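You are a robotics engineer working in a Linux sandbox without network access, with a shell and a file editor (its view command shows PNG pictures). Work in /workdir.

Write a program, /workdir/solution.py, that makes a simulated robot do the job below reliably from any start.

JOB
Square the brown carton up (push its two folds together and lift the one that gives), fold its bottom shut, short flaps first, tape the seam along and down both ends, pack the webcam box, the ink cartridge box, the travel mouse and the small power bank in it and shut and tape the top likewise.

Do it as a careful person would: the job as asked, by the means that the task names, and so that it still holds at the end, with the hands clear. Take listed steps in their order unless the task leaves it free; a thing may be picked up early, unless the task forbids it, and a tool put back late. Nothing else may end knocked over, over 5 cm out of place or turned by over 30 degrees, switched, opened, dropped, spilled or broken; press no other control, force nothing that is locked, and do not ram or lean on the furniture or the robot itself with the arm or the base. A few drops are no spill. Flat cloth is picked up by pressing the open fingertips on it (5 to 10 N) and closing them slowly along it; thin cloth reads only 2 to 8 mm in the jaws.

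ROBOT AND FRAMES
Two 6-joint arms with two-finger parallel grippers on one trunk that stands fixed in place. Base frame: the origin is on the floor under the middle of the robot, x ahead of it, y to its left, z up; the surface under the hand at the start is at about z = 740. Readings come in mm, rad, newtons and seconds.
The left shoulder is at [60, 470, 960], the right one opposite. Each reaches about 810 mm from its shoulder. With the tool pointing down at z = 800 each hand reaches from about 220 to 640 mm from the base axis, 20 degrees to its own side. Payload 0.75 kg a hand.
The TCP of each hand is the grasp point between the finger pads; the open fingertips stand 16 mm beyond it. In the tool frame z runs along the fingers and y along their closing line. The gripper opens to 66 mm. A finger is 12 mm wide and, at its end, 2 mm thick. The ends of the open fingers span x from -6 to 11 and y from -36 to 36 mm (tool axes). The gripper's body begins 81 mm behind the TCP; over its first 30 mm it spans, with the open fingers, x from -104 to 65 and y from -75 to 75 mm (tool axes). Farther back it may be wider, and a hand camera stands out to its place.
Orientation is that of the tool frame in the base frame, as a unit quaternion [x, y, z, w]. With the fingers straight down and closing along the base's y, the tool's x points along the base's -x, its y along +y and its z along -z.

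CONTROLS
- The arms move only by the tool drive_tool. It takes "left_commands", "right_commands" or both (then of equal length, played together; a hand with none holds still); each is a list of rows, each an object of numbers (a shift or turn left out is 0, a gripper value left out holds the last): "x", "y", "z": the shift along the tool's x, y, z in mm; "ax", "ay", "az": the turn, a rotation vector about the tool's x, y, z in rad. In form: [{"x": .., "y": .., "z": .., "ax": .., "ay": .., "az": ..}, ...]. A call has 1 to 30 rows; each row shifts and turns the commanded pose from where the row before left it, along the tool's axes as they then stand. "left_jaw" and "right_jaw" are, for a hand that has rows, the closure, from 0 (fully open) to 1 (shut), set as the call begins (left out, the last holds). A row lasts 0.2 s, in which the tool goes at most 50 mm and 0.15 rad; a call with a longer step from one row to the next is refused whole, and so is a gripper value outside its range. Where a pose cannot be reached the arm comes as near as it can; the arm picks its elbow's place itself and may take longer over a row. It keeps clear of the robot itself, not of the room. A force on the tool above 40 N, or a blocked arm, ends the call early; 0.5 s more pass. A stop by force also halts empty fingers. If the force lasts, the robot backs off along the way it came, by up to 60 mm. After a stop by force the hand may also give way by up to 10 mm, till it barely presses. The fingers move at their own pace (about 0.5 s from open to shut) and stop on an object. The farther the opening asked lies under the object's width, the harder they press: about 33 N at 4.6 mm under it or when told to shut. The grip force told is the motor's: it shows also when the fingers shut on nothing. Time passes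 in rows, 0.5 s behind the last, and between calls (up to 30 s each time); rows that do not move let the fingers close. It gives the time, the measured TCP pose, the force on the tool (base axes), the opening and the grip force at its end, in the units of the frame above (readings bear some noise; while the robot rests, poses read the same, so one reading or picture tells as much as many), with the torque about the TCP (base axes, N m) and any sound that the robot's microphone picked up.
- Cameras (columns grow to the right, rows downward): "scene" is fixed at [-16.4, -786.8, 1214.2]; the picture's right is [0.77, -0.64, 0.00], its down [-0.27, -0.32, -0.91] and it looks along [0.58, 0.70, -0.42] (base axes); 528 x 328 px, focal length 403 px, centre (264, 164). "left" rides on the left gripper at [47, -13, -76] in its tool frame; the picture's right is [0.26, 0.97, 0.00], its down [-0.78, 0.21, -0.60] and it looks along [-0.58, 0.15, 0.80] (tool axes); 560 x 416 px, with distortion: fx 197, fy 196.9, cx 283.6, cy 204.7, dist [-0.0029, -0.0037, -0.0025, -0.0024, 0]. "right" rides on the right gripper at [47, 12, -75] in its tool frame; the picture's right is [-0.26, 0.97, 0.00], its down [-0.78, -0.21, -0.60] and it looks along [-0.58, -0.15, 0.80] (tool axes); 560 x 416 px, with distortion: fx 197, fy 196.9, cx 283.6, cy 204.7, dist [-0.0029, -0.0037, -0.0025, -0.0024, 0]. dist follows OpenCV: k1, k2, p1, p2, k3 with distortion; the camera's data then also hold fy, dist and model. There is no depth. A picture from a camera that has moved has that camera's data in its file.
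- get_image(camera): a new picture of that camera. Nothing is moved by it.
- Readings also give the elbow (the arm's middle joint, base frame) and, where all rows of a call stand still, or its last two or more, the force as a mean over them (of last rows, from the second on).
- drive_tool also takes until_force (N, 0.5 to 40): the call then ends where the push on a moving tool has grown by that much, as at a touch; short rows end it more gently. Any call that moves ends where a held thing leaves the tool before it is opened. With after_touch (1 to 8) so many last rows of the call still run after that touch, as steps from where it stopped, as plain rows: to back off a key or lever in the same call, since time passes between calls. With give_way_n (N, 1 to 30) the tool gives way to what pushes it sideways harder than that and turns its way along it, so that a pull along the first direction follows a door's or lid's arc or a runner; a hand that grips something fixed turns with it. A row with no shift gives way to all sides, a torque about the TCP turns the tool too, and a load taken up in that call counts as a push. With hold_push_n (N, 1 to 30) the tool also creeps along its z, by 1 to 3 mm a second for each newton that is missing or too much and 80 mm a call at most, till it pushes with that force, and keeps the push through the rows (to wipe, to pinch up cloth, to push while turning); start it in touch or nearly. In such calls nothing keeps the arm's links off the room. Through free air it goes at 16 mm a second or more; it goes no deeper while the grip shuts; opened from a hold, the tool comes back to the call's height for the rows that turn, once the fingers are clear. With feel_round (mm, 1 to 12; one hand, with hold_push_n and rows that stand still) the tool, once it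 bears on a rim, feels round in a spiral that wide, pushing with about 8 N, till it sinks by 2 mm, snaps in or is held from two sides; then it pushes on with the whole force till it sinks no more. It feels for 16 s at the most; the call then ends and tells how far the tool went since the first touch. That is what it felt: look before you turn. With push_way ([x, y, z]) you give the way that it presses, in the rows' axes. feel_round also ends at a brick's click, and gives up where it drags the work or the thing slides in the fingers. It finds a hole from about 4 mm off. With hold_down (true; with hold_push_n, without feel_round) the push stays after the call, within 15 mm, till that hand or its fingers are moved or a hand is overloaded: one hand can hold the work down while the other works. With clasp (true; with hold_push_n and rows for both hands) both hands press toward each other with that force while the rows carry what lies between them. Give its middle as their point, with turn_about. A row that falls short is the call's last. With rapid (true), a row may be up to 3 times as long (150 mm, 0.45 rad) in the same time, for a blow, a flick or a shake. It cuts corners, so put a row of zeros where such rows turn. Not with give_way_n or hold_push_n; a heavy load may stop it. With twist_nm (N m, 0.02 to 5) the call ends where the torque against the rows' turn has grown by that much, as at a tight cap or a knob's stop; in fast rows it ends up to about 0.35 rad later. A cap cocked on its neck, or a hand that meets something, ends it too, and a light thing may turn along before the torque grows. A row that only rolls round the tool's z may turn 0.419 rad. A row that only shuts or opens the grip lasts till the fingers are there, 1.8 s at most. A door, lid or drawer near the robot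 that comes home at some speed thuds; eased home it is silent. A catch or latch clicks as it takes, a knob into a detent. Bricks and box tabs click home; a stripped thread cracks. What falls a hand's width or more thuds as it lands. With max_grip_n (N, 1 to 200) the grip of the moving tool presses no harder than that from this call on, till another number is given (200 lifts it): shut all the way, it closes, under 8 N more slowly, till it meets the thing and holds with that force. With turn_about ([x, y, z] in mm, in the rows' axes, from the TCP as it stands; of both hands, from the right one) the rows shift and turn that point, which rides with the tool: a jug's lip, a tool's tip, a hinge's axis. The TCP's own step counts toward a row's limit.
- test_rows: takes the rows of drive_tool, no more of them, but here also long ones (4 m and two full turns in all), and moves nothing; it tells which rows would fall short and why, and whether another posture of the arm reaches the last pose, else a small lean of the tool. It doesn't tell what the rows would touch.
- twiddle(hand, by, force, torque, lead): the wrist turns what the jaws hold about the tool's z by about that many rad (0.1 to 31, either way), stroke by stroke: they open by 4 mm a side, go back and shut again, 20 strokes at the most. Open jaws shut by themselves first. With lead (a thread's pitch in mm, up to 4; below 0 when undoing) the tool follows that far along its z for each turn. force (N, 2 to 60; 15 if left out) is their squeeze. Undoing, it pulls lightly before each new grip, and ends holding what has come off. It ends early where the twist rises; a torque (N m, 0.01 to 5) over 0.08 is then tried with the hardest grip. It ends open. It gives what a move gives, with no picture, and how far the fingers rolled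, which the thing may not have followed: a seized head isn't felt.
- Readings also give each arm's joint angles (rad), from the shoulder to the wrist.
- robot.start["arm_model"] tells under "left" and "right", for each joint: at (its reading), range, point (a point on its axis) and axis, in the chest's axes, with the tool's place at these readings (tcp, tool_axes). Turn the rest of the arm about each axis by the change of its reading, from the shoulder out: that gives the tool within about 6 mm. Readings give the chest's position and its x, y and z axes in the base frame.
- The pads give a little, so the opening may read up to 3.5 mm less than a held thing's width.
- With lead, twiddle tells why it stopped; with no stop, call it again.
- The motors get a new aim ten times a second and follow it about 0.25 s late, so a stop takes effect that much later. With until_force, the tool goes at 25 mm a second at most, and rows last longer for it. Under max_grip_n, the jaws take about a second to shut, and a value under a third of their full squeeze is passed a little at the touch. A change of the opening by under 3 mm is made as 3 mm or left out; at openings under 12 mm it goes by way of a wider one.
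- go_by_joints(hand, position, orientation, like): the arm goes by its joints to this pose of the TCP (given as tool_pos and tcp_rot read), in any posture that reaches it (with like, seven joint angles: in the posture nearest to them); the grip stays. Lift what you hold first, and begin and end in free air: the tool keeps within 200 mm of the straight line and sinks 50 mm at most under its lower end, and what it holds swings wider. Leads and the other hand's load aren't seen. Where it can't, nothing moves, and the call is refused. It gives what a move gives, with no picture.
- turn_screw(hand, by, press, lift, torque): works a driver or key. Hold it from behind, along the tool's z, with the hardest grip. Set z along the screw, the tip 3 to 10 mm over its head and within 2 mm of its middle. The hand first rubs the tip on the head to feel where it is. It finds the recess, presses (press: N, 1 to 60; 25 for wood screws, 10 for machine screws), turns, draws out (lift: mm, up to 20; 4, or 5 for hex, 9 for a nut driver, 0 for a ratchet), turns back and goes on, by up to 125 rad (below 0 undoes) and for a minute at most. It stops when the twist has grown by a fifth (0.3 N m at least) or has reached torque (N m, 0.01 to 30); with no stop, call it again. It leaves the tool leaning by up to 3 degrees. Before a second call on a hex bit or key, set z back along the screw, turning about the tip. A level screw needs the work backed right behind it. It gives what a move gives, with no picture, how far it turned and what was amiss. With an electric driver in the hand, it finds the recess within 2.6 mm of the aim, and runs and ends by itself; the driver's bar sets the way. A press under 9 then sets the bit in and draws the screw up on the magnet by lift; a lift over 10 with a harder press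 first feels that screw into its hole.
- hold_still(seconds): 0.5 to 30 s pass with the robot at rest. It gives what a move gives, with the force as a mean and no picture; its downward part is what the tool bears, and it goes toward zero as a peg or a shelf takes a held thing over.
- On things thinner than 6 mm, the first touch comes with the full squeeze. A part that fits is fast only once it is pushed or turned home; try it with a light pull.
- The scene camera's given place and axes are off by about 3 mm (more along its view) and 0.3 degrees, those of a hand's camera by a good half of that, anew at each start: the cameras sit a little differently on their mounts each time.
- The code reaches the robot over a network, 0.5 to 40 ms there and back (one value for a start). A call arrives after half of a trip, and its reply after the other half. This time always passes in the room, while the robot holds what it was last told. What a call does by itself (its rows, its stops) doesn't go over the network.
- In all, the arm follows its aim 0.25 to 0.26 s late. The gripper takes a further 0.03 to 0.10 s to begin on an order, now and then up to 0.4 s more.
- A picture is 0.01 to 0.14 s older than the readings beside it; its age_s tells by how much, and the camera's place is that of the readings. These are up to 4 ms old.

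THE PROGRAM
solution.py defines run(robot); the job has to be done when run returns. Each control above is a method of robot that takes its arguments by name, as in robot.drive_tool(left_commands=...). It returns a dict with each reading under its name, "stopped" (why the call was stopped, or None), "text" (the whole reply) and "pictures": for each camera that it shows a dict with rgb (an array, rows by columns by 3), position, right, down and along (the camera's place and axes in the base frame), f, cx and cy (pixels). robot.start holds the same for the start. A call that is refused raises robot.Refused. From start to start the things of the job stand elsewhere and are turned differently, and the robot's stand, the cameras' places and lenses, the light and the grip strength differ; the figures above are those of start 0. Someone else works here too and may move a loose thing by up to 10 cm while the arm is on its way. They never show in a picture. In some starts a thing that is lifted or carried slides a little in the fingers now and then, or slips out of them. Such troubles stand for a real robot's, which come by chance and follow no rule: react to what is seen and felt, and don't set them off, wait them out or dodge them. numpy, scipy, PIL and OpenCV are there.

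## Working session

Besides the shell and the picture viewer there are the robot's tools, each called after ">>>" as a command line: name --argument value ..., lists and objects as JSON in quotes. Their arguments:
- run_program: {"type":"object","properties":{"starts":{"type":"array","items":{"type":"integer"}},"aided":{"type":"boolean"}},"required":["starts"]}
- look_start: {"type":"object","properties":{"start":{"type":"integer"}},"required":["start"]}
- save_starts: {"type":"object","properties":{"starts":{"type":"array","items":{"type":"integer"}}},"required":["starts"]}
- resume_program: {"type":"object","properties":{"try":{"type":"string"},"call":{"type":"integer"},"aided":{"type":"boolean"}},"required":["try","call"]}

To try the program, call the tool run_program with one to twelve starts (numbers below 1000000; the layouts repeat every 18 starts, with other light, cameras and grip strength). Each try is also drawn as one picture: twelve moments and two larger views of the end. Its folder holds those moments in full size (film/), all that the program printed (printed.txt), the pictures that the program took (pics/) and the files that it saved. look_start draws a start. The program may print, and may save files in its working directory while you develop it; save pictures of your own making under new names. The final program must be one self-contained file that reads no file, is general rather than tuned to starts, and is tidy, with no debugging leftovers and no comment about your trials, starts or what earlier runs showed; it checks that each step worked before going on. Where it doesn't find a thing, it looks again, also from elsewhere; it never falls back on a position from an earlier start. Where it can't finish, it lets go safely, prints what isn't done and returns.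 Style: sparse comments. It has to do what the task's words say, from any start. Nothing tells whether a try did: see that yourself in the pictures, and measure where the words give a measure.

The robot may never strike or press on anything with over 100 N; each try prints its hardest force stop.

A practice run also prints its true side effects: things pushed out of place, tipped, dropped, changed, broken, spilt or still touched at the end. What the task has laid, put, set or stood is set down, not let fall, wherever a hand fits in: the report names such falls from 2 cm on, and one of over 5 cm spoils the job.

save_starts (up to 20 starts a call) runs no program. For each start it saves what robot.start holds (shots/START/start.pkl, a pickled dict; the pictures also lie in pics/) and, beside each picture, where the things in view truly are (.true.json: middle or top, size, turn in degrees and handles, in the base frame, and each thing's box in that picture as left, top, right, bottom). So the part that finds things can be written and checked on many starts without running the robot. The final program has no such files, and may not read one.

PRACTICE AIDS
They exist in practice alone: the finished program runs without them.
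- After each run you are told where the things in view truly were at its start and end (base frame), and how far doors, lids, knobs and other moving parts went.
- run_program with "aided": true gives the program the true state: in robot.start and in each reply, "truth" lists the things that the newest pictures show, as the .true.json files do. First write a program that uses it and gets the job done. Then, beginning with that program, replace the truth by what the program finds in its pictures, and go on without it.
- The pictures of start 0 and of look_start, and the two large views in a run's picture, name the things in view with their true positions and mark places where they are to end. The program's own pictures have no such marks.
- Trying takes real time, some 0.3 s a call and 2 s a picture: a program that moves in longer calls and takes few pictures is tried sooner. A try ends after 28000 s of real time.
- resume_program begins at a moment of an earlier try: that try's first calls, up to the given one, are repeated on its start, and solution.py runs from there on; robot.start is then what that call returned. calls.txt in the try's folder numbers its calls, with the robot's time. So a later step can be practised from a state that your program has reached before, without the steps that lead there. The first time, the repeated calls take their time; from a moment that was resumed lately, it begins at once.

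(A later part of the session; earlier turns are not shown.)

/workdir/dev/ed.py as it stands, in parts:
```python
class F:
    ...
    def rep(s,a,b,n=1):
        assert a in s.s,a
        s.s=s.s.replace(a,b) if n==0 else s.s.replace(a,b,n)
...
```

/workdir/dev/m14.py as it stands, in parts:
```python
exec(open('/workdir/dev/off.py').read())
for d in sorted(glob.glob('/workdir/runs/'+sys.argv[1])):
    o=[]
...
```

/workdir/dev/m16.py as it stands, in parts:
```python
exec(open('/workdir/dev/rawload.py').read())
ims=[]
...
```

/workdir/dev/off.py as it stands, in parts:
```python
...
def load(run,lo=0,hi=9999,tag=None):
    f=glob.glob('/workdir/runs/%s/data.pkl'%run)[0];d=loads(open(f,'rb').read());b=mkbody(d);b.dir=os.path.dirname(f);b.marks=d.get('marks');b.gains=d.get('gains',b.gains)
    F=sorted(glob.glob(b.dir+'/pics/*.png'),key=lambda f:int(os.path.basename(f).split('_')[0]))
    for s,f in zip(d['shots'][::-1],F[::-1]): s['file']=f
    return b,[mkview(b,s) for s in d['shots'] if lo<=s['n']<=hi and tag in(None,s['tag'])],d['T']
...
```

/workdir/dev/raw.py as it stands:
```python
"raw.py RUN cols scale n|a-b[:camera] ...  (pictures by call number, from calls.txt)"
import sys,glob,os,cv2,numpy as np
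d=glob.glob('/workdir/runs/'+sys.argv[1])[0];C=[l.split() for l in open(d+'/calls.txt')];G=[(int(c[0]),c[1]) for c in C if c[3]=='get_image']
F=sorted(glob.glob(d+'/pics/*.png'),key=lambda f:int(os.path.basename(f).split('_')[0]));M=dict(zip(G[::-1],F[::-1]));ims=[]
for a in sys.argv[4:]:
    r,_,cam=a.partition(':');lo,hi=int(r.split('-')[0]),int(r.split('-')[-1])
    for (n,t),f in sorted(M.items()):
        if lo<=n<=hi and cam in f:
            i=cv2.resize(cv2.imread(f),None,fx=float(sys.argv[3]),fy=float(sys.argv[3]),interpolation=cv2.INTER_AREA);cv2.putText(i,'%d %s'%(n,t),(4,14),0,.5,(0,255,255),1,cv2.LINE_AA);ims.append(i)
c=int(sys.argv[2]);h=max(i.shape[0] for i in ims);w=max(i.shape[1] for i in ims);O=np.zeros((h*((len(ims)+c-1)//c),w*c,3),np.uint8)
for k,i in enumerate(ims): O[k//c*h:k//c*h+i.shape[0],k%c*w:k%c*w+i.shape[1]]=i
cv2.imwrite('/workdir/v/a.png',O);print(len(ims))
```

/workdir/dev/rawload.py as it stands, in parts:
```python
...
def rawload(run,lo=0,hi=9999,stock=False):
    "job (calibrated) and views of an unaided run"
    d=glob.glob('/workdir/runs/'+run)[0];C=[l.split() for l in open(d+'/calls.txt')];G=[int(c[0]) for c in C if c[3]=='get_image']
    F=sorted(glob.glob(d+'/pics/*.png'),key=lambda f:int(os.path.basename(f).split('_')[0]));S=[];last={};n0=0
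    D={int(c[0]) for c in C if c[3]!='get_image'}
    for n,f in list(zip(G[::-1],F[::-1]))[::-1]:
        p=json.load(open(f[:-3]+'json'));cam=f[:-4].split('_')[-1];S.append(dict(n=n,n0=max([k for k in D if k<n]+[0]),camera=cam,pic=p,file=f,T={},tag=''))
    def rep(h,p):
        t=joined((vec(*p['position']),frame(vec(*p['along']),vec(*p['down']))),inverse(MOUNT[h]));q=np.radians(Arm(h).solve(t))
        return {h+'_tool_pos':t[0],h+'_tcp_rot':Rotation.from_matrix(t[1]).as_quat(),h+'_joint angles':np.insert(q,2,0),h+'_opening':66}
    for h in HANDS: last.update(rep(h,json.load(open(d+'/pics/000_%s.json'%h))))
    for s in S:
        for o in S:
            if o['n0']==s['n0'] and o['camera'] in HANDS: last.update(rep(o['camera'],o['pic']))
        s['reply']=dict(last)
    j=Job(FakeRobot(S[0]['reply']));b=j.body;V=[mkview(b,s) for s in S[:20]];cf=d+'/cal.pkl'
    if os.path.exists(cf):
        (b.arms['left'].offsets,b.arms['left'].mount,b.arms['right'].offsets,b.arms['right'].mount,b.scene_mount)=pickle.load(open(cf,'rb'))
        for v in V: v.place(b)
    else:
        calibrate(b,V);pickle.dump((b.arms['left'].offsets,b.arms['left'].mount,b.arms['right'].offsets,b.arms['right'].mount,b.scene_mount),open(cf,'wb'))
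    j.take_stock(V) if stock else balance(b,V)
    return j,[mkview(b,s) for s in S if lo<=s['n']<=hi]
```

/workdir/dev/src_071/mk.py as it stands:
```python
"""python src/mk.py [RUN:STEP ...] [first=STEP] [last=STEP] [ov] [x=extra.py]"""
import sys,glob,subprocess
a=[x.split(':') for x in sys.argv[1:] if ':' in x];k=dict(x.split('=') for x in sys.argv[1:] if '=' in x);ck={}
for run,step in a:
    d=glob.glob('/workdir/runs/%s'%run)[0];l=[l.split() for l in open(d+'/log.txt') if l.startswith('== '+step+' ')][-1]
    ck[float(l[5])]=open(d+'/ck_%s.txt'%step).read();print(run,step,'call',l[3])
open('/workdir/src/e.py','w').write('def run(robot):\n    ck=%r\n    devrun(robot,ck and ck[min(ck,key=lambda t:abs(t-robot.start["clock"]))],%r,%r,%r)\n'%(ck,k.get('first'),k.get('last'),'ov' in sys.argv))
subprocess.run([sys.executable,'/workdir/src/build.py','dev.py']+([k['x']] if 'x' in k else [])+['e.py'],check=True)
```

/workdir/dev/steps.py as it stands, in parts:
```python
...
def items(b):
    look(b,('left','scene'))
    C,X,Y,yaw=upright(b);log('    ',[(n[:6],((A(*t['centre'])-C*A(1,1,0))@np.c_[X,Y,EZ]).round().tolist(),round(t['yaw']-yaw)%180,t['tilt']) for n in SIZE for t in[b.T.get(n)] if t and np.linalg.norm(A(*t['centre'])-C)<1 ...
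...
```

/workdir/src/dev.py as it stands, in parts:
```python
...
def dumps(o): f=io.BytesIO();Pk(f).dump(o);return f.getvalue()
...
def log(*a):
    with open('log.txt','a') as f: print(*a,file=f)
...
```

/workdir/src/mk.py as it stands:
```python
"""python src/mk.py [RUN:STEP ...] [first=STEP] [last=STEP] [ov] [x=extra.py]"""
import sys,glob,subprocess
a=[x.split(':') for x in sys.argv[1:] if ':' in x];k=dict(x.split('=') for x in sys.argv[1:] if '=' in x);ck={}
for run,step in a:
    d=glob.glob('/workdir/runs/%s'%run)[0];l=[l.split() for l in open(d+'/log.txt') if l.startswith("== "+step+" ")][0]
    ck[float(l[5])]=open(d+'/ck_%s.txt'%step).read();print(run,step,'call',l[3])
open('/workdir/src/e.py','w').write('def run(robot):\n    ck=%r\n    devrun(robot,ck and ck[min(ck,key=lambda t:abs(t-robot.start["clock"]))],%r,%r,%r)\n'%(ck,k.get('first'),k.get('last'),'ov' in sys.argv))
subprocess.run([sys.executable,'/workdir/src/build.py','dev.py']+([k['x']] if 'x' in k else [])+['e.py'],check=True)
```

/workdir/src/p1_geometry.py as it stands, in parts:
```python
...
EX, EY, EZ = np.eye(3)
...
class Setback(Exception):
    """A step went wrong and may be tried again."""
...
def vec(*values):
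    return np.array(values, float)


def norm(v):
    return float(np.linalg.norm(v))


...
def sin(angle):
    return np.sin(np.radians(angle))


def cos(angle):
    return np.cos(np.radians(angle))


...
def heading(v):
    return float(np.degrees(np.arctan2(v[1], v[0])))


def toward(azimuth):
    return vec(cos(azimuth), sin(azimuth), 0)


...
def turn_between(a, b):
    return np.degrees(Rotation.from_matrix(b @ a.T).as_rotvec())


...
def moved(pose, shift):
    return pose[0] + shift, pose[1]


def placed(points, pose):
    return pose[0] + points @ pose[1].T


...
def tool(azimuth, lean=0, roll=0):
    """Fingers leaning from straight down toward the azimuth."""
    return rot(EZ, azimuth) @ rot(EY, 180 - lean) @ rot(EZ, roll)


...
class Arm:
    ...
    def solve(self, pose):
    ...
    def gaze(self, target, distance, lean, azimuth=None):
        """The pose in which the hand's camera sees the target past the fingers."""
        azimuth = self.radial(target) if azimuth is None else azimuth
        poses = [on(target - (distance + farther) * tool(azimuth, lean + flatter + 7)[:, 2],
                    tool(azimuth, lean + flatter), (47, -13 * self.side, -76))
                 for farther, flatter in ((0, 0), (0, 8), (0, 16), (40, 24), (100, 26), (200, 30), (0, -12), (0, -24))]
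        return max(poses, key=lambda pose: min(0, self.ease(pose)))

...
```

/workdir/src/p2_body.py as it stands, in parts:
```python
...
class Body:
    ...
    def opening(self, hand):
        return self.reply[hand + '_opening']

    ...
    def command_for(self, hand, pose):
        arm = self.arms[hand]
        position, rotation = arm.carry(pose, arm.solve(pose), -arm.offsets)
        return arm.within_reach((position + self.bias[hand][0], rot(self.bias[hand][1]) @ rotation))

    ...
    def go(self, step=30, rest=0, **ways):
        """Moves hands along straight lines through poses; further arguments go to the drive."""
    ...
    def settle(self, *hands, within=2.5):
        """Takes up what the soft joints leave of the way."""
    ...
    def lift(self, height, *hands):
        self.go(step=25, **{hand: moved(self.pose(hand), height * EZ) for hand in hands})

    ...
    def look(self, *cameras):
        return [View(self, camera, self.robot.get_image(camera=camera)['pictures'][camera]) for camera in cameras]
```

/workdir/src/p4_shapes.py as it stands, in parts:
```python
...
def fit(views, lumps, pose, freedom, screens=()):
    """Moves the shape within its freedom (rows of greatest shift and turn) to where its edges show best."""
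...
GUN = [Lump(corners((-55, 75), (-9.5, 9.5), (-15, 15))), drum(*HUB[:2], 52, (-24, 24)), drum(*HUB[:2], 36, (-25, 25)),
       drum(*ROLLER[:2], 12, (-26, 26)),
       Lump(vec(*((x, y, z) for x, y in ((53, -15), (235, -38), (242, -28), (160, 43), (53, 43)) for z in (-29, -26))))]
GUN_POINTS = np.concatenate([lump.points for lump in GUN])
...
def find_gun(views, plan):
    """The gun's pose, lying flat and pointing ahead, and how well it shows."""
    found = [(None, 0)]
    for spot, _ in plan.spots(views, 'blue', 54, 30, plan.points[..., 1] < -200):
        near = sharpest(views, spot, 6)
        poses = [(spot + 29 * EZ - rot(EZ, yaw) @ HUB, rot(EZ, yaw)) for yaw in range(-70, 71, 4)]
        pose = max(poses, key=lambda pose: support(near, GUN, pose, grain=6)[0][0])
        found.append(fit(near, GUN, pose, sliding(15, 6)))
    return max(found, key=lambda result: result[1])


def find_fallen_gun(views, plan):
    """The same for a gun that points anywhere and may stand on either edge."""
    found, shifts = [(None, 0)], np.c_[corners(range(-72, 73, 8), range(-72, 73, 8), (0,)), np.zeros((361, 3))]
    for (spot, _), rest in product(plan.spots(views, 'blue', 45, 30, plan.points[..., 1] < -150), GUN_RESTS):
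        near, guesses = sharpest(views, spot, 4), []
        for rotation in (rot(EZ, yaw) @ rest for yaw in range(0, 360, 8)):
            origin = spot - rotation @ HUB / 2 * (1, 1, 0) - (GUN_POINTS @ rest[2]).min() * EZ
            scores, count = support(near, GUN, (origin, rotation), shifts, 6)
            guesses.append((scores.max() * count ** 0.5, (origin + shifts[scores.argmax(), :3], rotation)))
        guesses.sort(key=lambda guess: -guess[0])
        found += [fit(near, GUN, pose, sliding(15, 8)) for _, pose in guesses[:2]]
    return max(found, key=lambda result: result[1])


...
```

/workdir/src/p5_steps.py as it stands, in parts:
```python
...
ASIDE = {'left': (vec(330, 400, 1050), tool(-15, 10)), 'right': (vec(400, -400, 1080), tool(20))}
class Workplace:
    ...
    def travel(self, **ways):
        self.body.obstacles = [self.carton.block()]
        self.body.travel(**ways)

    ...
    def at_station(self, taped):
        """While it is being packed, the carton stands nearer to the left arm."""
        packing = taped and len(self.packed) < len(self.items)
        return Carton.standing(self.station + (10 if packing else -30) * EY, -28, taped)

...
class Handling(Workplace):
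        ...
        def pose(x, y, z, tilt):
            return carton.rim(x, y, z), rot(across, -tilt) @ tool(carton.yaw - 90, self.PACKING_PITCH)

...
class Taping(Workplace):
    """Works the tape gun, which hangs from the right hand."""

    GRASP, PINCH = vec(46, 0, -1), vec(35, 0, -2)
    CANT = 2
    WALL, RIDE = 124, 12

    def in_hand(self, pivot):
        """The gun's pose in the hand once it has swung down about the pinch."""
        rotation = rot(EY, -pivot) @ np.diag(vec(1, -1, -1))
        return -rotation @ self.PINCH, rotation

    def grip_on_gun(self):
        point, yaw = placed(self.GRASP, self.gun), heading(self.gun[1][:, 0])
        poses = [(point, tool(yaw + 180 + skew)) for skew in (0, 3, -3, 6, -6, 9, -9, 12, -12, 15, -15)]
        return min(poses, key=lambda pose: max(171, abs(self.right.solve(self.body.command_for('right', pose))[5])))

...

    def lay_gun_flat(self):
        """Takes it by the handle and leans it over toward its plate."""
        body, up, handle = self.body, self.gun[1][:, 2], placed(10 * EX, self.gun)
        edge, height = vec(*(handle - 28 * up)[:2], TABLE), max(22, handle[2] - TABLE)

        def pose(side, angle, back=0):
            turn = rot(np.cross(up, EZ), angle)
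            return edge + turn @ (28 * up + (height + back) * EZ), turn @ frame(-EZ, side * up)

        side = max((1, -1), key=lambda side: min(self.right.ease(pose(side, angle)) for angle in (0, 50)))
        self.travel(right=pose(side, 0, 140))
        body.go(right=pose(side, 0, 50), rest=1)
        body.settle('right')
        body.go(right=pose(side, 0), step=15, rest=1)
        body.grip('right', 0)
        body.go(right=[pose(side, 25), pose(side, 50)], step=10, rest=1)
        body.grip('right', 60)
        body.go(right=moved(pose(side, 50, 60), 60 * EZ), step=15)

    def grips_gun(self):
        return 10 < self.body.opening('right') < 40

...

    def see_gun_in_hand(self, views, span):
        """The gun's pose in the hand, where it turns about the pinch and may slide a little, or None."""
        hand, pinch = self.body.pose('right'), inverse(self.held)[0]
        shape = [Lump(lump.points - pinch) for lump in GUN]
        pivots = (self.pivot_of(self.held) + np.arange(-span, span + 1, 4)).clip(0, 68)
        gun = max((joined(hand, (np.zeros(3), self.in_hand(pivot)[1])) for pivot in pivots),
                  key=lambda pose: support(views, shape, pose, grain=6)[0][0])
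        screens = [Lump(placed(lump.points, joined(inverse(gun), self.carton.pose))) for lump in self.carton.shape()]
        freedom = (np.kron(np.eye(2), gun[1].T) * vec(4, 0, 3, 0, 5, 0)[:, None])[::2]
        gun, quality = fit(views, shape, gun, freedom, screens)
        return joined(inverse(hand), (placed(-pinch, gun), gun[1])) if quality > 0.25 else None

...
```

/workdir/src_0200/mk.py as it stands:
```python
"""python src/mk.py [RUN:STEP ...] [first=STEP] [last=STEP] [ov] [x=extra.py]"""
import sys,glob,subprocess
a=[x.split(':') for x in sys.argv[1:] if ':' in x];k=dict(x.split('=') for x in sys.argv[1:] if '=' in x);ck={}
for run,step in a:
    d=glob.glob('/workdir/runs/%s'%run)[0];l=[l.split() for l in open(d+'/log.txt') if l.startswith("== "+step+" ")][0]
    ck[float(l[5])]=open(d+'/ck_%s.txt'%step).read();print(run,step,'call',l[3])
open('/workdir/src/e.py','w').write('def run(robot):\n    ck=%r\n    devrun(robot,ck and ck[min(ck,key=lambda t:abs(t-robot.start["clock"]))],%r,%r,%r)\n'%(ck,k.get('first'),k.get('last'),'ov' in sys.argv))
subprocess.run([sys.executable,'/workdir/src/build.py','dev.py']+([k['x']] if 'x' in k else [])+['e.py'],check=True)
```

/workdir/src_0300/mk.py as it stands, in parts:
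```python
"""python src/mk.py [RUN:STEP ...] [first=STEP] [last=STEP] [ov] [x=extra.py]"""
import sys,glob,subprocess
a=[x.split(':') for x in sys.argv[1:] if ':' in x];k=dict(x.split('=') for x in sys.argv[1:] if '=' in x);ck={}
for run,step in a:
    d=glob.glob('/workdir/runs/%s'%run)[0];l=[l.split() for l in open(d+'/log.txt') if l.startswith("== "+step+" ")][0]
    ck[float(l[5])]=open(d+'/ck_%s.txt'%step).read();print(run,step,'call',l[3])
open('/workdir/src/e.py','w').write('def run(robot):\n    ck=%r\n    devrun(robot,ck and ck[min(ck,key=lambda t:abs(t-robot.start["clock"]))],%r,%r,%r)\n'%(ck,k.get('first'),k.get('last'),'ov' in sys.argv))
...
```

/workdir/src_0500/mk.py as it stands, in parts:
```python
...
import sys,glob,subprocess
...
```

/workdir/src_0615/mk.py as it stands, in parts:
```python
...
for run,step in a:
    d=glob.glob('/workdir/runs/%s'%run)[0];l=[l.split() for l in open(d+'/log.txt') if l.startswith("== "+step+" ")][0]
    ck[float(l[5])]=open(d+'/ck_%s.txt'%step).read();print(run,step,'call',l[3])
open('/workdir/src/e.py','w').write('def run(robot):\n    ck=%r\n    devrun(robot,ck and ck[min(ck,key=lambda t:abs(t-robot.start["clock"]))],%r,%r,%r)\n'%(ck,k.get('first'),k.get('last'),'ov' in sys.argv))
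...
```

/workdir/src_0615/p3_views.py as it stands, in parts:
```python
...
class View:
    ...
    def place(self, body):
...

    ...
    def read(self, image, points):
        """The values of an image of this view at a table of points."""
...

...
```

View /workdir/v/a.png

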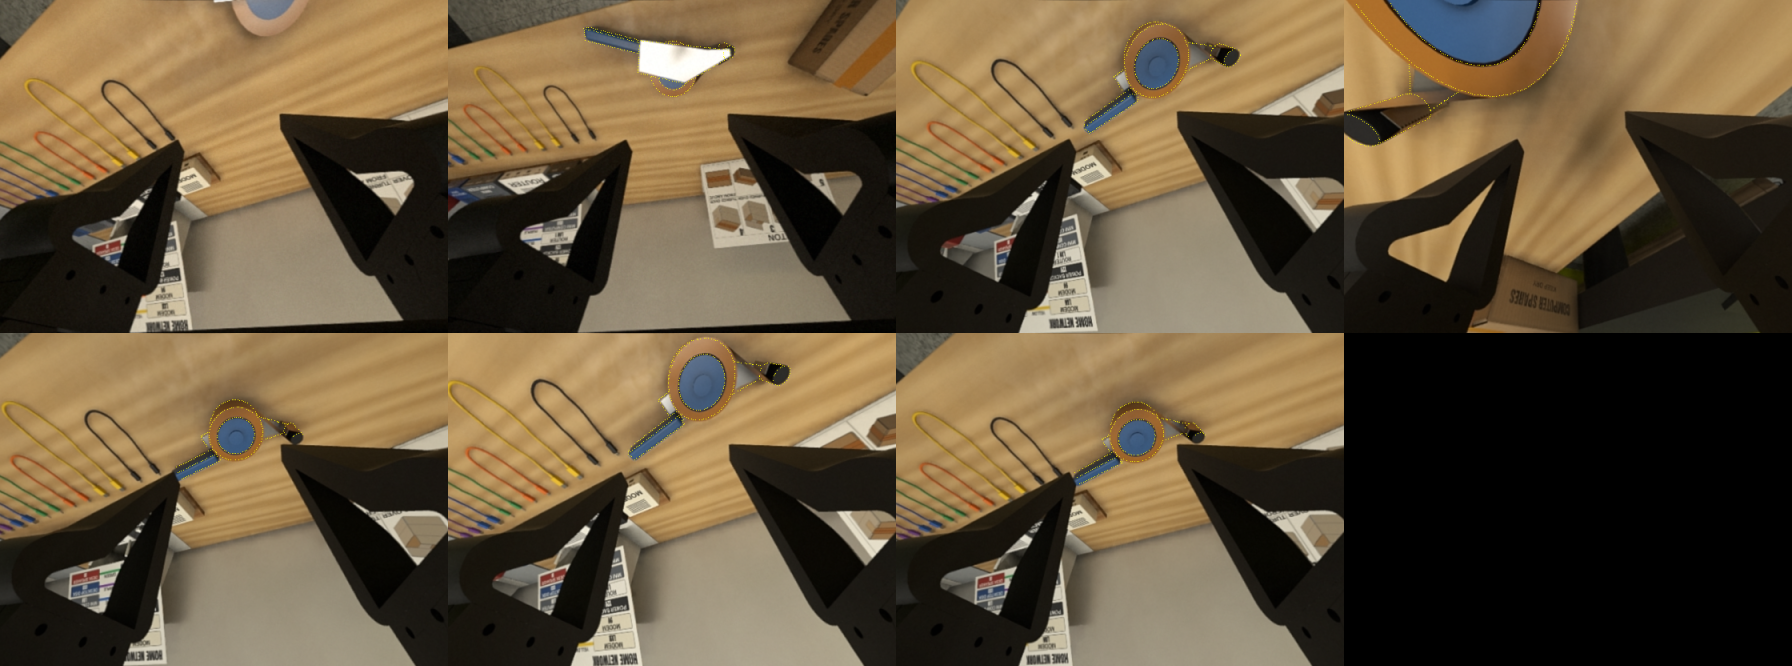

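```bash
cd /workdir; export OMP_NUM_THREADS=1 OPENBLAS_NUM_THREADS=1; cp -r src src_0730; python - <<'E'
exec(open('dev/ed.py').read())
with F('src/p4_shapes.py') as f:
    f.rep('''"""The gun's pose, lying flat and pointing ahead, and how well it shows."""''','''"""The gun's pose, lying on its plate, and how well it shows."""''')
    f.rep("for yaw in range(-70, 71, 4)]","for yaw in range(0, 360, 4)]")
    f.rep('''"""The same for a gun that points anywhere and may stand on either edge."""''','''"""The same for a gun that may also lie on its back or stand on either edge."""''')
with F('src/p5_steps.py') as f:
    a=f.s.index("    def grip_on_gun(self):");b=f.s.index("    def lay_gun_flat(self):")
    f.s=f.s[:a]+'''    def grip_on_gun(self, grasp):
        point, yaw = placed(grasp, self.gun), heading(self.gun[1][:, 0])
        poses = [(point, tool(yaw + 180 + skew)) for skew in (0, 3, -3, 6, -6, 9, -9, 12, -12, 15, -15)]
        return min(poses, key=lambda pose: max(171, abs(self.right.solve(self.body.command_for('right', pose))[5])))

    @staticmethod
    def lies_near(gun, place, shift, turn):
        return (norm(placed(100 * EX, gun) - placed(100 * EX, place)) < shift
                and norm(turn_between(gun[1], place[1])) < turn)

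    def see_gun(self):
        """Looks for it where it was, then round about."""
        views = []
        for x, y, distance in ((0, 0, 330), (-70, 110, 430), (-70, -90, 430)):
            self.travel(right=self.right.gaze(placed(90 * EX, self.gun) + (x, y, 0), distance, 8), right_jaw=0)
            views += self.body.look('right', 'scene')
            gun, quality = find_gun(views, self.plan)
            if quality > 0.33 and self.lies_near(gun, self.gun, 50, 30):
                break
        else:
            gun, quality = find_fallen_gun(views, self.plan)
        if quality < 0.27:
            raise Setback('the tape gun is not found')
        self.gun = gun

    def right_gun(self):
        """Sees to it that the gun lies on its plate."""
        for _ in range(4):
            self.see_gun()
            if self.gun[1][2, 2] > 0.5:
                return
            if self.gun[1][2, 2] > -0.5:
                self.lay_gun_flat()
            else:
                self.turn_gun_over()
        raise Setback('the tape gun does not lie on its plate')

'''+f.s[b:]
    a=f.s.index("    def grips_gun(self):");b=f.s.index("    def see_gun_in_hand(")
    f.s=f.s[:a]+'''    def turn_gun_over(self):
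        """Lifts it by the handle's end, so that it hangs, and lays it down at its place the other way up."""
        body, yaw, nose = self.body, heading(self.gun_home[1][:, 0]), placed(vec(240, 0, -3), self.gun_home)
        way = [(nose + (255 * sin(pitch) + height) * EZ - 255 * cos(pitch) * toward(yaw), tool(yaw, lean))
               for pitch, height, lean in ((78, 70, 40), (78, 0, 40), (60, -4, 40), (40, -3, 30), (20, 0, 20),
                                           (0, 0, 12), (0, 100, 12))]
        body.go(right=moved(self.close_on_gun(-5 * EX, 17), 320 * EZ), step=16, rest=2)
        body.grip('right', 0)
        self.travel(right=way[0])
        body.settle('right')
        body.go(right=way[1:-1], step=15, rest=1)
        body.grip('right', 66)
        self.gun = self.gun_home
        body.go(right=way[-1])

    def grips_gun(self):
        return 10 < self.body.opening('right') < 40

    def close_on_gun(self, grasp, force):
        """Grips the handle from above after a last look, and gives the hand's pose."""
        body = self.body
        self.travel(right=moved(self.grip_on_gun(grasp), 100 * EZ))
        body.go(right=moved(self.grip_on_gun(grasp), 55 * EZ), rest=1)
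        body.settle('right')
        freedom = np.diag(vec(12, 12, 6, 0, 0, 5))[[0, 1, 2, 5]]
        gun, quality = fit(body.look('right', 'scene'), GUN, self.gun, freedom)
        if quality < 0.3:
            body.lift(100, 'right')
            return None
        self.gun = gun
        grip = self.grip_on_gun(grasp)
        body.go(right=moved(grip, 35 * EZ), step=12, rest=1)
        body.settle('right', within=1.5)
        body.go(right=grip, step=10, rest=1)
        body.settle('right')
        body.grip('right', 0, force)
        if not self.grips_gun():
            raise Setback('the tape gun is not in the hand')
        return grip

'''+f.s[b:]
E
grep -n "take_gun\|see_gun\b\|grip_on_gun" src/*.py | grep -v '^src/x'
```

```text
src/dev.py:98:    def see_gun(s):
src/dev.py:99:        super().see_gun();t=s.body.robot.fresh().get('blue tape gun');s.say('gun at',s.gun[0][:2],round(heading(s.gun[1][:,0])),'true',t and t['handles'][0])
src/p5_steps.py:679:    def grip_on_gun(self, grasp):
src/p5_steps.py:689:    def see_gun(self):
src/p5_steps.py:707:            self.see_gun()
src/p5_steps.py:756:        self.travel(right=moved(self.grip_on_gun(grasp), 100 * EZ))
src/p5_steps.py:757:        body.go(right=moved(self.grip_on_gun(grasp), 55 * EZ), rest=1)
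src/p5_steps.py:765:        grip = self.grip_on_gun(grasp)
src/p5_steps.py:811:            self.take_gun(force)
src/p5_steps.py:1017:        self.see_gun()
src/p5_steps.py:1021:        self.take_gun()
```

```bash
cd /workdir; export OMP_NUM_THREADS=1 OPENBLAS_NUM_THREADS=1; python - <<'E'
exec(open('dev/ed.py').read())
with F('src/p5_steps.py') as f:
    f.rep("    GRASP, PINCH = vec(46, 0, -1), vec(35, 0, -2)","    GRASP, PINCH, HANDLE_END = vec(46, 0, -1), vec(35, 0, -2), vec(-5, 0, 0)")
    f.rep('''            if self.gun[1][2, 2] > -0.5:
                self.lay_gun_flat()
            else:
                self.turn_gun_over()''','''            if self.gun[1][2, 2] > -0.5:
                self.lay_gun_flat()
            elif self.approach_gun(self.HANDLE_END):
                self.turn_gun_over()''')
    f.rep("self.close_on_gun(-5 * EX, 17)","self.close_on_gun(self.HANDLE_END, 17)")
    a=f.s.index("    def close_on_gun(self");b=f.s.index("    def see_gun_in_hand(")
    f.s=f.s[:a]+'''    def approach_gun(self, grasp):
        """Brings the open hand over the handle, and tells whether the gun is still there."""
        body = self.body
        self.travel(right=moved(self.grip_on_gun(grasp), 100 * EZ))
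        body.go(right=moved(self.grip_on_gun(grasp), 55 * EZ), rest=1)
        body.settle('right')
        freedom = np.diag(vec(12, 12, 6, 0, 0, 5))[[0, 1, 2, 5]]
        gun, quality = fit(body.look('right', 'scene'), GUN, self.gun, freedom)
        if quality > 0.3:
            self.gun = gun
        else:
            body.lift(100, 'right')
        return quality > 0.3

    def close_on_gun(self, grasp, force):
        body, grip = self.body, self.grip_on_gun(grasp)
        body.go(right=moved(grip, 35 * EZ), step=12, rest=1)
        body.settle('right', within=1.5)
        body.go(right=grip, step=10, rest=1)
        body.settle('right')
        body.grip('right', 0, force)
        if not self.grips_gun():
            raise Setback('the tape gun is not in the hand')
        return grip

    def take_gun(self, force=21):
        """Lifts it in a grip light enough for it to swing down, then grips it hard."""
        body = self.body
        for _ in range(3):
            self.right_gun()
            if self.approach_gun(self.GRASP):
                break
        else:
            raise Setback('the tape gun is not where it was seen')
        grip = self.close_on_gun(self.GRASP, force)
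        self.held, self.gun_home = self.in_hand(44), self.gun_home or self.gun
        body.load['right'] = placed(GUN_POINTS, self.held)
        body.go(right=moved(grip, 200 * EZ), step=16, rest=2)
        body.grip('right', 0)
        body.go(right=moved(grip, 250 * EZ), step=20)
        self.travel(right=ASIDE['right'])

'''+f.s[b:]
    f.rep('''        self.see_gun()
        shift = placed(vec(100, 0, 0), self.gun) - placed(vec(100, 0, 0), self.gun_home)
        if norm(shift) < 35 and norm(turn_between(self.gun[1], self.gun_home[1])) < 25:
''','''        self.right_gun()
        if self.lies_near(self.gun, self.gun_home, 35, 25):
''')
E
cat dev/m14.py | head -5; python dev/m13.py '085_*' 4 9
cat > dev/mkraw.py <<'E'
"mkraw.py RUN CALL STEP : a checkpoint for an unaided run, built from its pictures (carton at station, all packed)"
exec(open('/workdir/dev/rawload.py').read())
import zlib,base64
run,n,step=sys.argv[1],int(sys.argv[2]),sys.argv[3];j,V=rawload(run,0,20,True);d='/workdir/runs/'+run
t=[l.split()[1] for l in open(d+'/calls.txt') if l.split()[0]==str(n)][0]
j.gun_home=j.gun;j.packed=set(j.items);j.carton=j.at_station(True);j.backdrop=np.zeros((0,3))
if step=='tidy' or 'shut' in sys.argv: j.carton=replace(j.carton,upper=(90,)*4)
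b={k:v for k,v in j.body.__dict__.items() if k not in('robot','reply','aim','goal')}
open(d+'/ck_%s.txt'%step,'wb').write(base64.b64encode(zlib.compress(dumps(dict(n=n,next=step,job={k:v for k,v in j.__dict__.items() if k not in('body','left','right','plan','leans')},body=b)))))
open(d+'/log.txt','a').write('== %s call %d clock %s\n'%(step,n,t))
E
python dev/mkraw.py 091_start117 671 tidy; python src/mk.py 091_start117:tidy
```

```text
exec(open('/workdir/dev/off.py').read())
for d in sorted(glob.glob('/workdir/runs/'+sys.argv[1])):
    o=[]
    for b,m,W,T in marks(d.split('/')[-1],'shear'):
        j=Job(FakeRobot(b.reply));j.carton=m['carton'];a=m['args'];t=time.process_time()
54 279 q0.48 e8 w1, 405 q0.47 e8 w1, 550 q0.47 e7 w1, 678 q0.49 e8 w1
56 283 q0.61 e2 w1, 706 q0.64 e2 w1, 824 q0.61 e3 w1
57 345 q0.46 e4 w1, 750 q0.48 e4 w1, 850 q0.48 e3 w1
59 302 q0.46 -, 687 q0.57 e0 w1, 782 q0.57 e1 w1
60 293 q0.60 e5 w1, 680 q0.62 e5 w1, 785 q0.60 e5 w1
63 300 q0.61 e2 w1, 653 q0.61 e2 w1, 755 q0.62 e2 w1
67 233 q0.57 e5 w1, 616 q0.65 e6 w1, 744 q0.18 e38 w1, 756 q0.17 e39 w1
68 297 q0.55 e3 w1, 412 q0.00 -, 516 q0.00 -, 610 q0.00 -
71 258 q0.56 e3 w1, 635 q0.54 e3 w1, 749 q0.53 e2 w1
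73 298 q0.64 e3 w1, 674 q0.66 e3 w1, 772 q0.65 e3 w1
76 293 q0.40 e5 w1, 699 q0.54 e6 w1, 815 q0.53 e5 w1
82 263 q0.44 e6 w1, 401 q0.45 e6 w1, 430 q0.45 e5 w1, 851 q0.55 e5 w1
091_start117 tidy call 671
```

>>> resume_program --try "091_start117" --call 671 --aided true

```text
start 117: the program ran to its end; ended at 1040 s after 31 calls; force stops 0; side effects: none; picture: runs/096_start117/film.png
truly, at the start (base frame, mm): brown carton middle [445.0, -115.0, 742.0], turned -84.0 degrees; webcam box middle [624.0, 112.0, 765.0], turned 43.0 degrees; brown carton inside top [401.0, -119.0, 818.0], turned -84.0 degrees; ink cartridge box middle [500.0, 212.0, 764.0], turned -132.0 degrees; travel mouse middle [437.0, 47.0, 756.0], turned -103.0 degrees; small power bank middle [329.0, 204.0, 751.0], turned 124.0 degrees; brown carton left bottom flap middle [357.0, -89.0, 748.0], turned to 0.0 degrees (shut 90.0, open 0.0); brown carton front bottom flap middle [357.0, -124.0, 742.0], turned to 0.0 degrees (shut 90.0, open 0.0); brown carton left wall middle [442.0, -80.0, 748.0], turned to 2.0 degrees (shut 90.0, open 0.0); brown carton back bottom flap middle [373.0, -273.0, 751.0], turned to 0.0 degrees (shut 90.0, open 0.0); brown carton left top flap middle [526.0, -71.0, 748.0], turned to 0.0 degrees (shut 90.0, open 0.0); brown carton back wall middle [461.0, -264.0, 751.0], turned to 178.0 degrees (shut 90.0, open 0.0); folded red t-shirt middle [470.0, 570.0, 771.0], turned -89.0 degrees; folded cream t-shirt middle [473.0, 574.0, 750.0], turned -91.0 degrees; brown carton front top flap middle [534.0, -105.0, 742.0], turned to 0.0 degrees (shut 90.0, open 0.0); brown carton back top flap middle [550.0, -254.0, 751.0], turned to 0.0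 degrees (shut 90.0, open 0.0)
truly, at the end (base frame, mm): brown carton middle [394.0, 8.0, 792.0], turned -30.0 degrees; webcam box middle [396.0, -101.0, 772.0], turned -121.0 degrees; brown carton inside top [356.0, -58.0, 748.0], turned -30.0 degrees; ink cartridge box middle [337.0, -69.0, 767.0], turned 58.0 degrees; travel mouse middle [403.0, -108.0, 814.0], turned -33.0 degrees; small power bank middle [344.0, -72.0, 803.0], turned 58.0 degrees; blue tape gun middle [449.0, -533.0, 769.0], turned 10.0 degrees; brown carton left top flap middle [294.0, -22.0, 839.0], turned to 90.0 degrees (shut 90.0, open 0.0); brown carton left wall middle [261.0, -5.0, 792.0], turned to 87.9 degrees (shut 90.0, open 0.0); brown carton front top flap middle [375.0, -25.0, 843.0], turned to 90.3 degrees (shut 90.0, open 0.0); black power plug middle [517.0, -759.0, 746.0], turned -90.0 degrees; brown carton back top flap middle [341.0, -95.0, 843.0], turned to 90.2 degrees (shut 90.0, open 0.0); black power lead middle [422.0, -790.0, 743.0]; brown carton left bottom flap middle [294.0, -22.0, 745.0], turned to 89.7 degrees (shut 90.0, open 0.0); black power plug middle [517.0, -821.0, 746.0], turned -90.0 degrees; brown carton right top flap middle [421.0, -97.0, 839.0], turned to 90.0 degrees (shut 90.0, open 0.0)
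truly, parts that move: brown carton left bottom flap turns from 90 (shut) to 0 (open) degrees: 0 at the start, 0 to 151.6 on the way, 89.7 at the end; brown carton front bottom flap turns from 90 (shut) to 0 (open) degrees: 0 at the start, -2.8 to 90.3 on the way, 90 at the end; brown carton left wall turns from 90 (shut) to 0 (open) degrees: 2 at the start, 2 to 135 on the way, 87.9 at the end; brown carton back bottom flap turns from 90 (shut) to 0 (open) degrees: 0 at the start, -13 to 90.3 on the way, 90 at the end; brown carton left top flap turns from 90 (shut) to 0 (open) degrees: 0 at the start, 0 to 145.7 on the way, 90 at the end; brown carton back wall turns from 90 (shut) to 0 (open) degrees: 178 at the start, 45 to 178 on the way, 92.1 at the end; brown carton front top flap turns from 90 (shut) to 0 (open) degrees: 0 at the start, -1.1 to 90.4 on the way, 90.3 at the end; brown carton back top flap turns from 90 (shut) to 0 (open) degrees: 0 at the start, -12.5 to 90.3 on the way, 90.2 at the end
```

```bash
cd /workdir; cat runs/096_start117/log.txt
```

```text
== tidy call 671 clock 976.7 real 0
  680 985s gun at [ 304.9 -571.6] 68 true [301.0, -573.0, 761.0]
  702 1040s gun at [ 362.2 -562.6] 10 true [360.0, -566.0, 769.0]
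DONE [358.  -60.  792.4] yaw -29.7 tilt 0 sh 88 up [90, 90, 90, 90] lo [90, 90, 90, 90]
end call 702 clock 1040.4 real 72
```

```bash
cd /workdir; sed -n '562,598p' runs/091_start110/calls.txt | awk '{printf "%s:%s:%s ", $1,$2,substr($4,1,3)}'; python dev/raw.py 091_start110 4 0.9 540-595
```

```text
562:845.3:dri 563:847.0:dri 564:848.2:dri 565:854.3:dri 566:857.3:dri 567:857.3:get 568:857.3:get 569:859.5:dri 570:860.4:dri 571:861.5:dri 572:862.8:dri 573:863.7:dri 574:864.6:dri 575:864.7:get 576:864.7:get 577:866.3:dri 578:867.2:dri 579:868.1:dri 580:869.7:dri 581:870.8:dri 582:871.9:dri 583:873.3:dri 584:875.2:dri 585:876.1:dri 586:877.1:dri 587:877.1:get 588:877.1:get 589:878.3:dri 590:879.2:dri 591:880.7:dri 592:882.7:dri 593:886.8:dri 594:886.8:get 595:886.9:get 596:888.2:dri 597:889.2:dri 598:889.2:get 18
```

View /workdir/v/a.png

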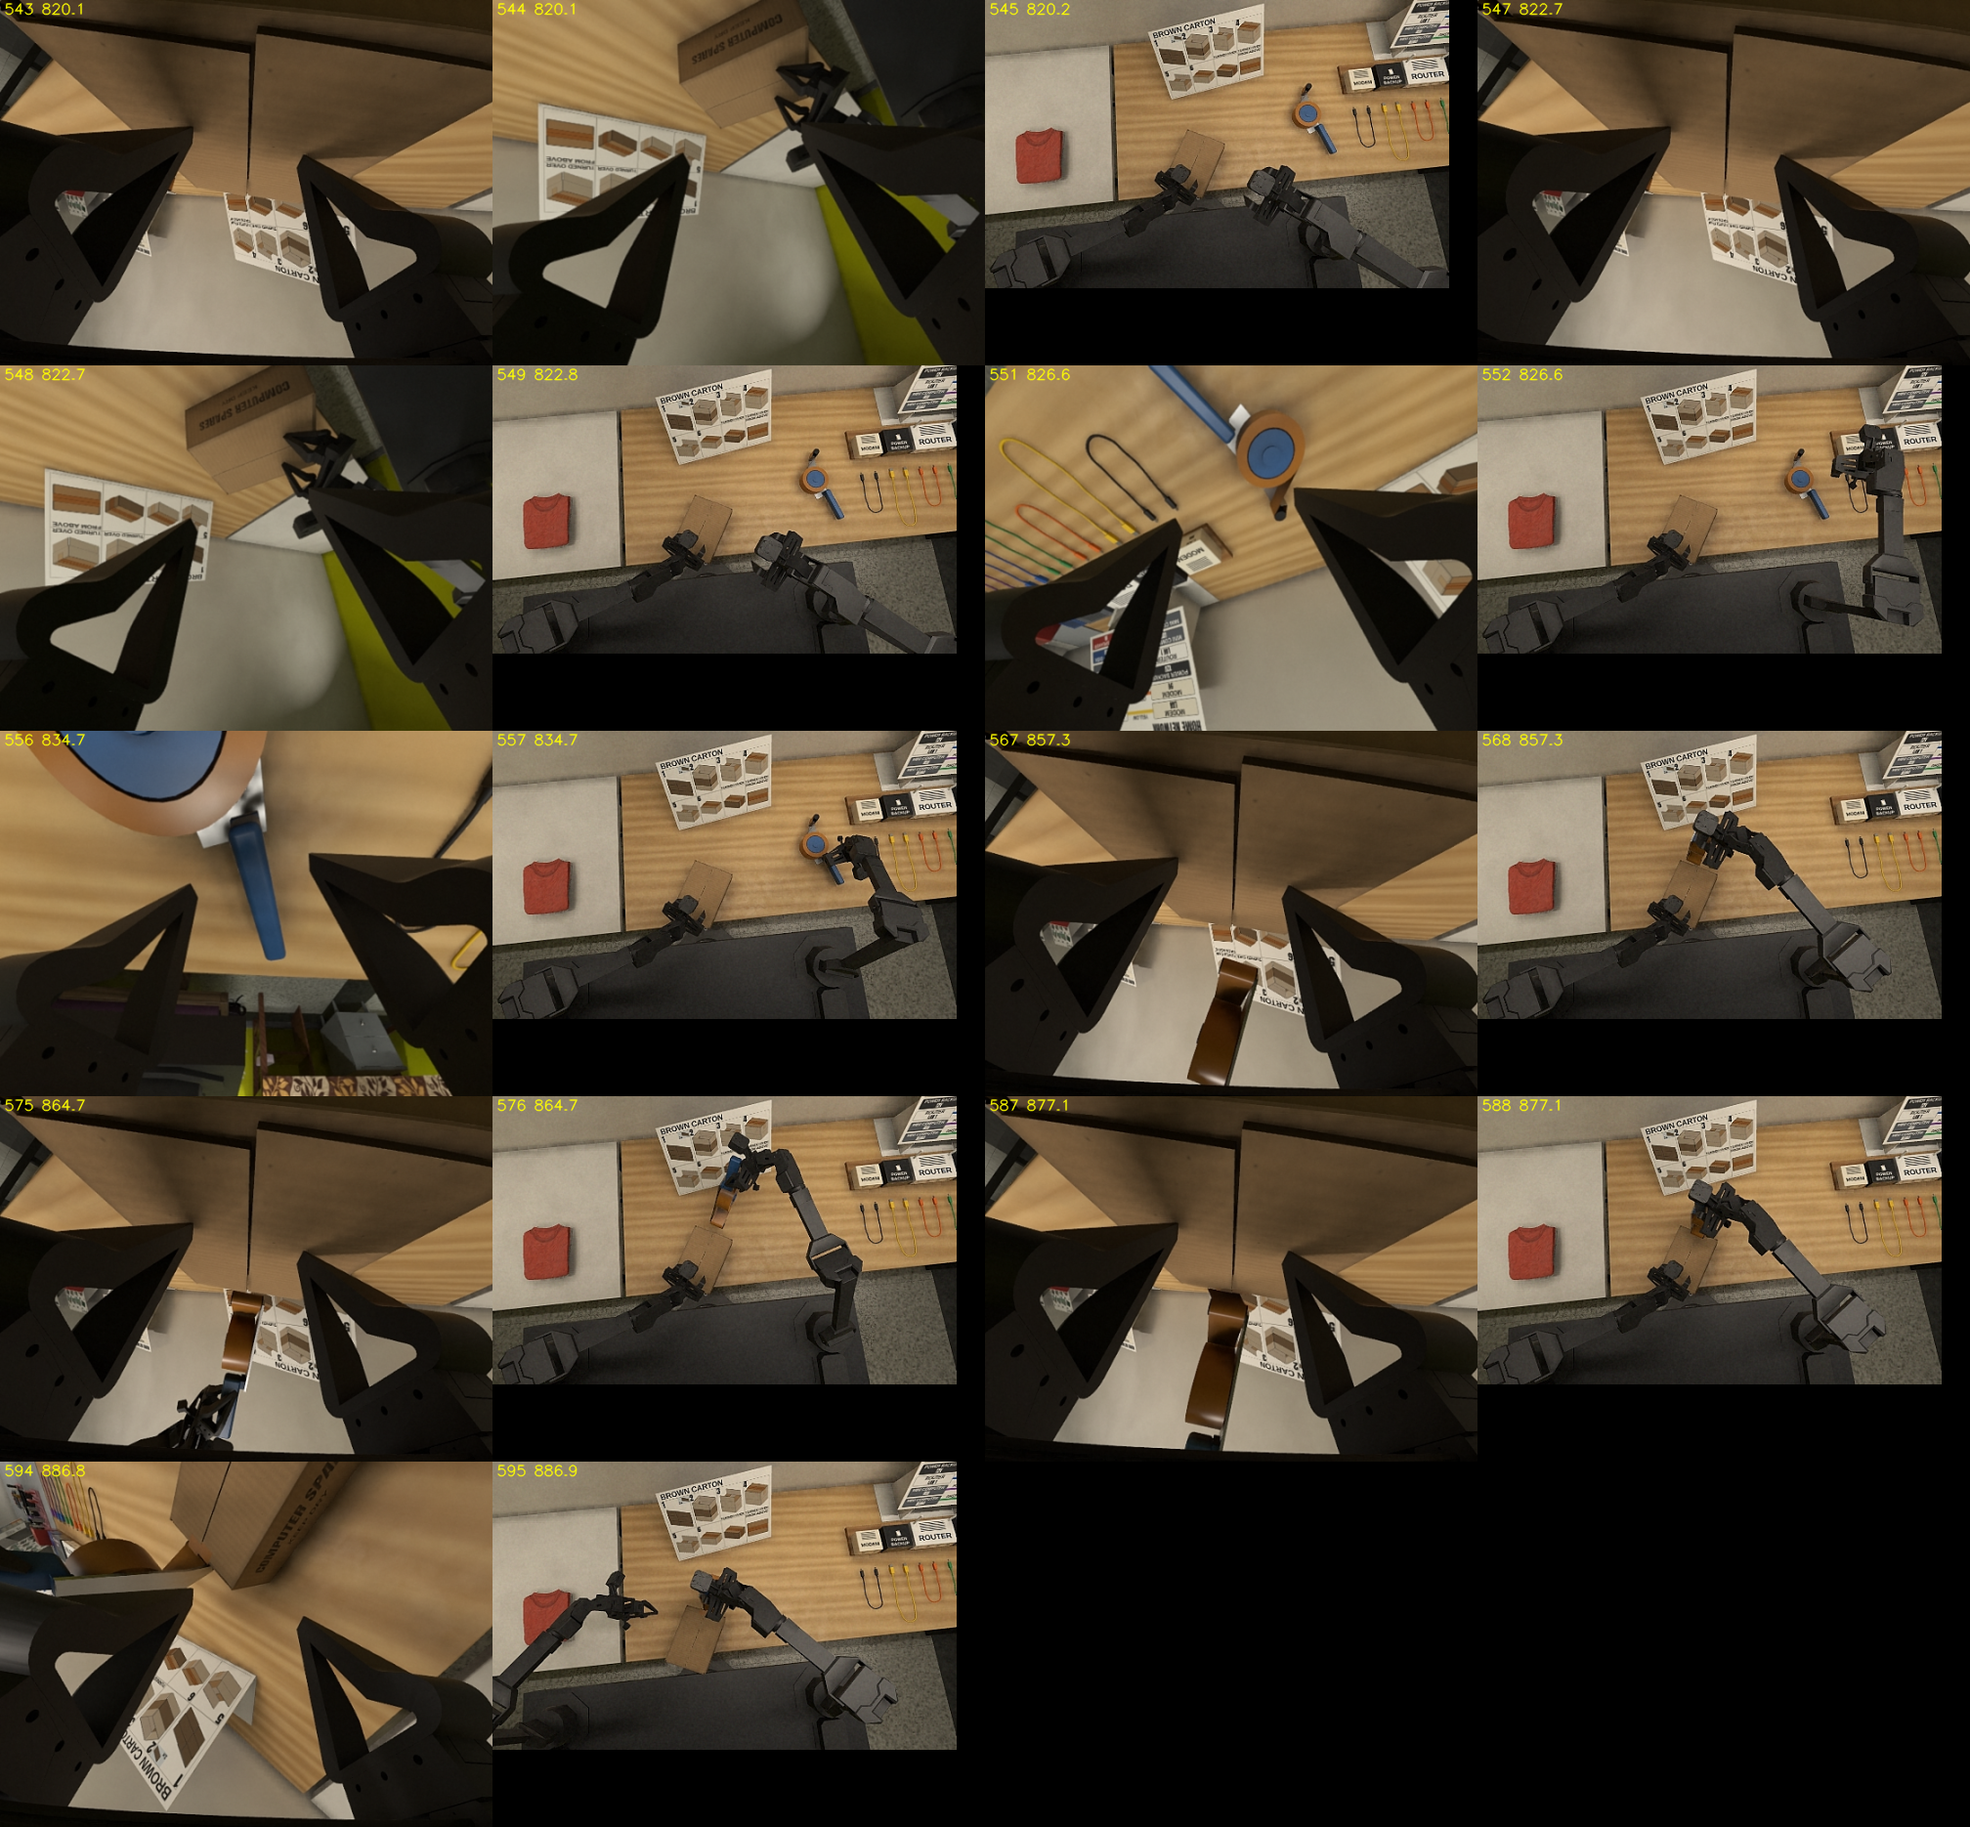

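```bash
cd /workdir; export OMP_NUM_THREADS=1 OPENBLAS_NUM_THREADS=1; python dev/mkraw.py 091_start110 545 seal2 shut; python src/mk.py 091_start110:seal2
```

```text
091_start110 seal2 call 545
```

>>> resume_program --try "091_start110" --call 545 --aided true

```text
start 110: the program ran to its end; ended at 980 s after 124 calls; force stops 0; side effects: none; picture: runs/097_start110/film.png
truly, at the start (base frame, mm): webcam box middle [545.0, 74.0, 765.0], turned -62.0 degrees; brown carton inside top [436.0, -98.0, 818.0], turned -105.0 degrees; ink cartridge box middle [310.0, -6.0, 764.0], turned -108.0 degrees; travel mouse middle [412.0, 89.0, 756.0], turned -114.0 degrees; small power bank middle [632.0, 205.0, 751.0], turned 37.0 degrees; brown carton back bottom flap middle [354.0, -231.0, 751.0], turned to 0.0 degrees (shut 90.0, open 0.0); brown carton front bottom flap middle [394.0, -86.0, 742.0], turned to 0.0 degrees (shut 90.0, open 0.0); brown carton left bottom flap middle [407.0, -53.0, 748.0], turned to 0.0 degrees (shut 90.0, open 0.0); brown carton back wall middle [440.0, -254.0, 751.0], turned to 178.0 degrees (shut 90.0, open 0.0); brown carton left wall middle [489.0, -76.0, 748.0], turned to 2.0 degrees (shut 90.0, open 0.0); brown carton back top flap middle [525.0, -278.0, 751.0], turned to 0.0 degrees (shut 90.0, open 0.0); brown carton front top flap middle [565.0, -133.0, 742.0], turned to 0.0 degrees (shut 90.0, open 0.0); brown carton left top flap middle [571.0, -98.0, 748.0], turned to 0.0 degrees (shut 90.0, open 0.0)
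truly, at the end (base frame, mm): brown carton middle [391.0, 9.0, 792.0], turned -29.0 degrees; blue tape gun middle [494.0, -559.0, 769.0], turned 17.0 degrees; brown carton left top flap middle [292.0, -23.0, 839.0], turned to 90.0 degrees (shut 90.0, open 0.0); brown carton left wall middle [258.0, -5.0, 792.0], turned to 88.0 degrees (shut 90.0, open 0.0); brown carton front top flap middle [373.0, -24.0, 843.0], turned to 90.3 degrees (shut 90.0, open 0.0); black power plug middle [517.0, -759.0, 746.0], turned -90.0 degrees; brown carton back top flap middle [340.0, -94.0, 843.0], turned to 90.3 degrees (shut 90.0, open 0.0); black power lead middle [422.0, -790.0, 743.0]; black power plug middle [517.0, -821.0, 746.0], turned -90.0 degrees; brown carton right top flap middle [420.0, -96.0, 839.0], turned to 90.0 degrees (shut 90.0, open 0.0); brown carton back wall middle [321.0, -128.0, 792.0], turned to 92.0 degrees (shut 90.0, open 0.0); yellow network plug middle [518.0, -889.0, 746.0], turned -90.0 degrees
truly, parts that move: brown carton back bottom flap turns from 90 (shut) to 0 (open) degrees: 0 at the start, -11.4 to 90.4 on the way, 90 at the end; brown carton front bottom flap turns from 90 (shut) to 0 (open) degrees: 0 at the start, 0 to 90.4 on the way, 90 at the end; brown carton left bottom flap turns from 90 (shut) to 0 (open) degrees: 0 at the start, 0 to 147 on the way, 89.7 at the end; brown carton back wall turns from 90 (shut) to 0 (open) degrees: 178 at the start, 45 to 178 on the way, 92 at the end; brown carton left wall turns from 90 (shut) to 0 (open) degrees: 2 at the start, 2 to 135 on the way, 88 at the end; brown carton back top flap turns from 90 (shut) to 0 (open) degrees: 0 at the start, -12.8 to 90.3 on the way, 90.3 at the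 end; brown carton front top flap turns from 90 (shut) to 0 (open) degrees: 0 at the start, 0 to 90.4 on the way, 90.3 at the end; brown carton left top flap turns from 90 (shut) to 0 (open) degrees: 0 at the start, 0 to 150.8 on the way, 90 at the end
```

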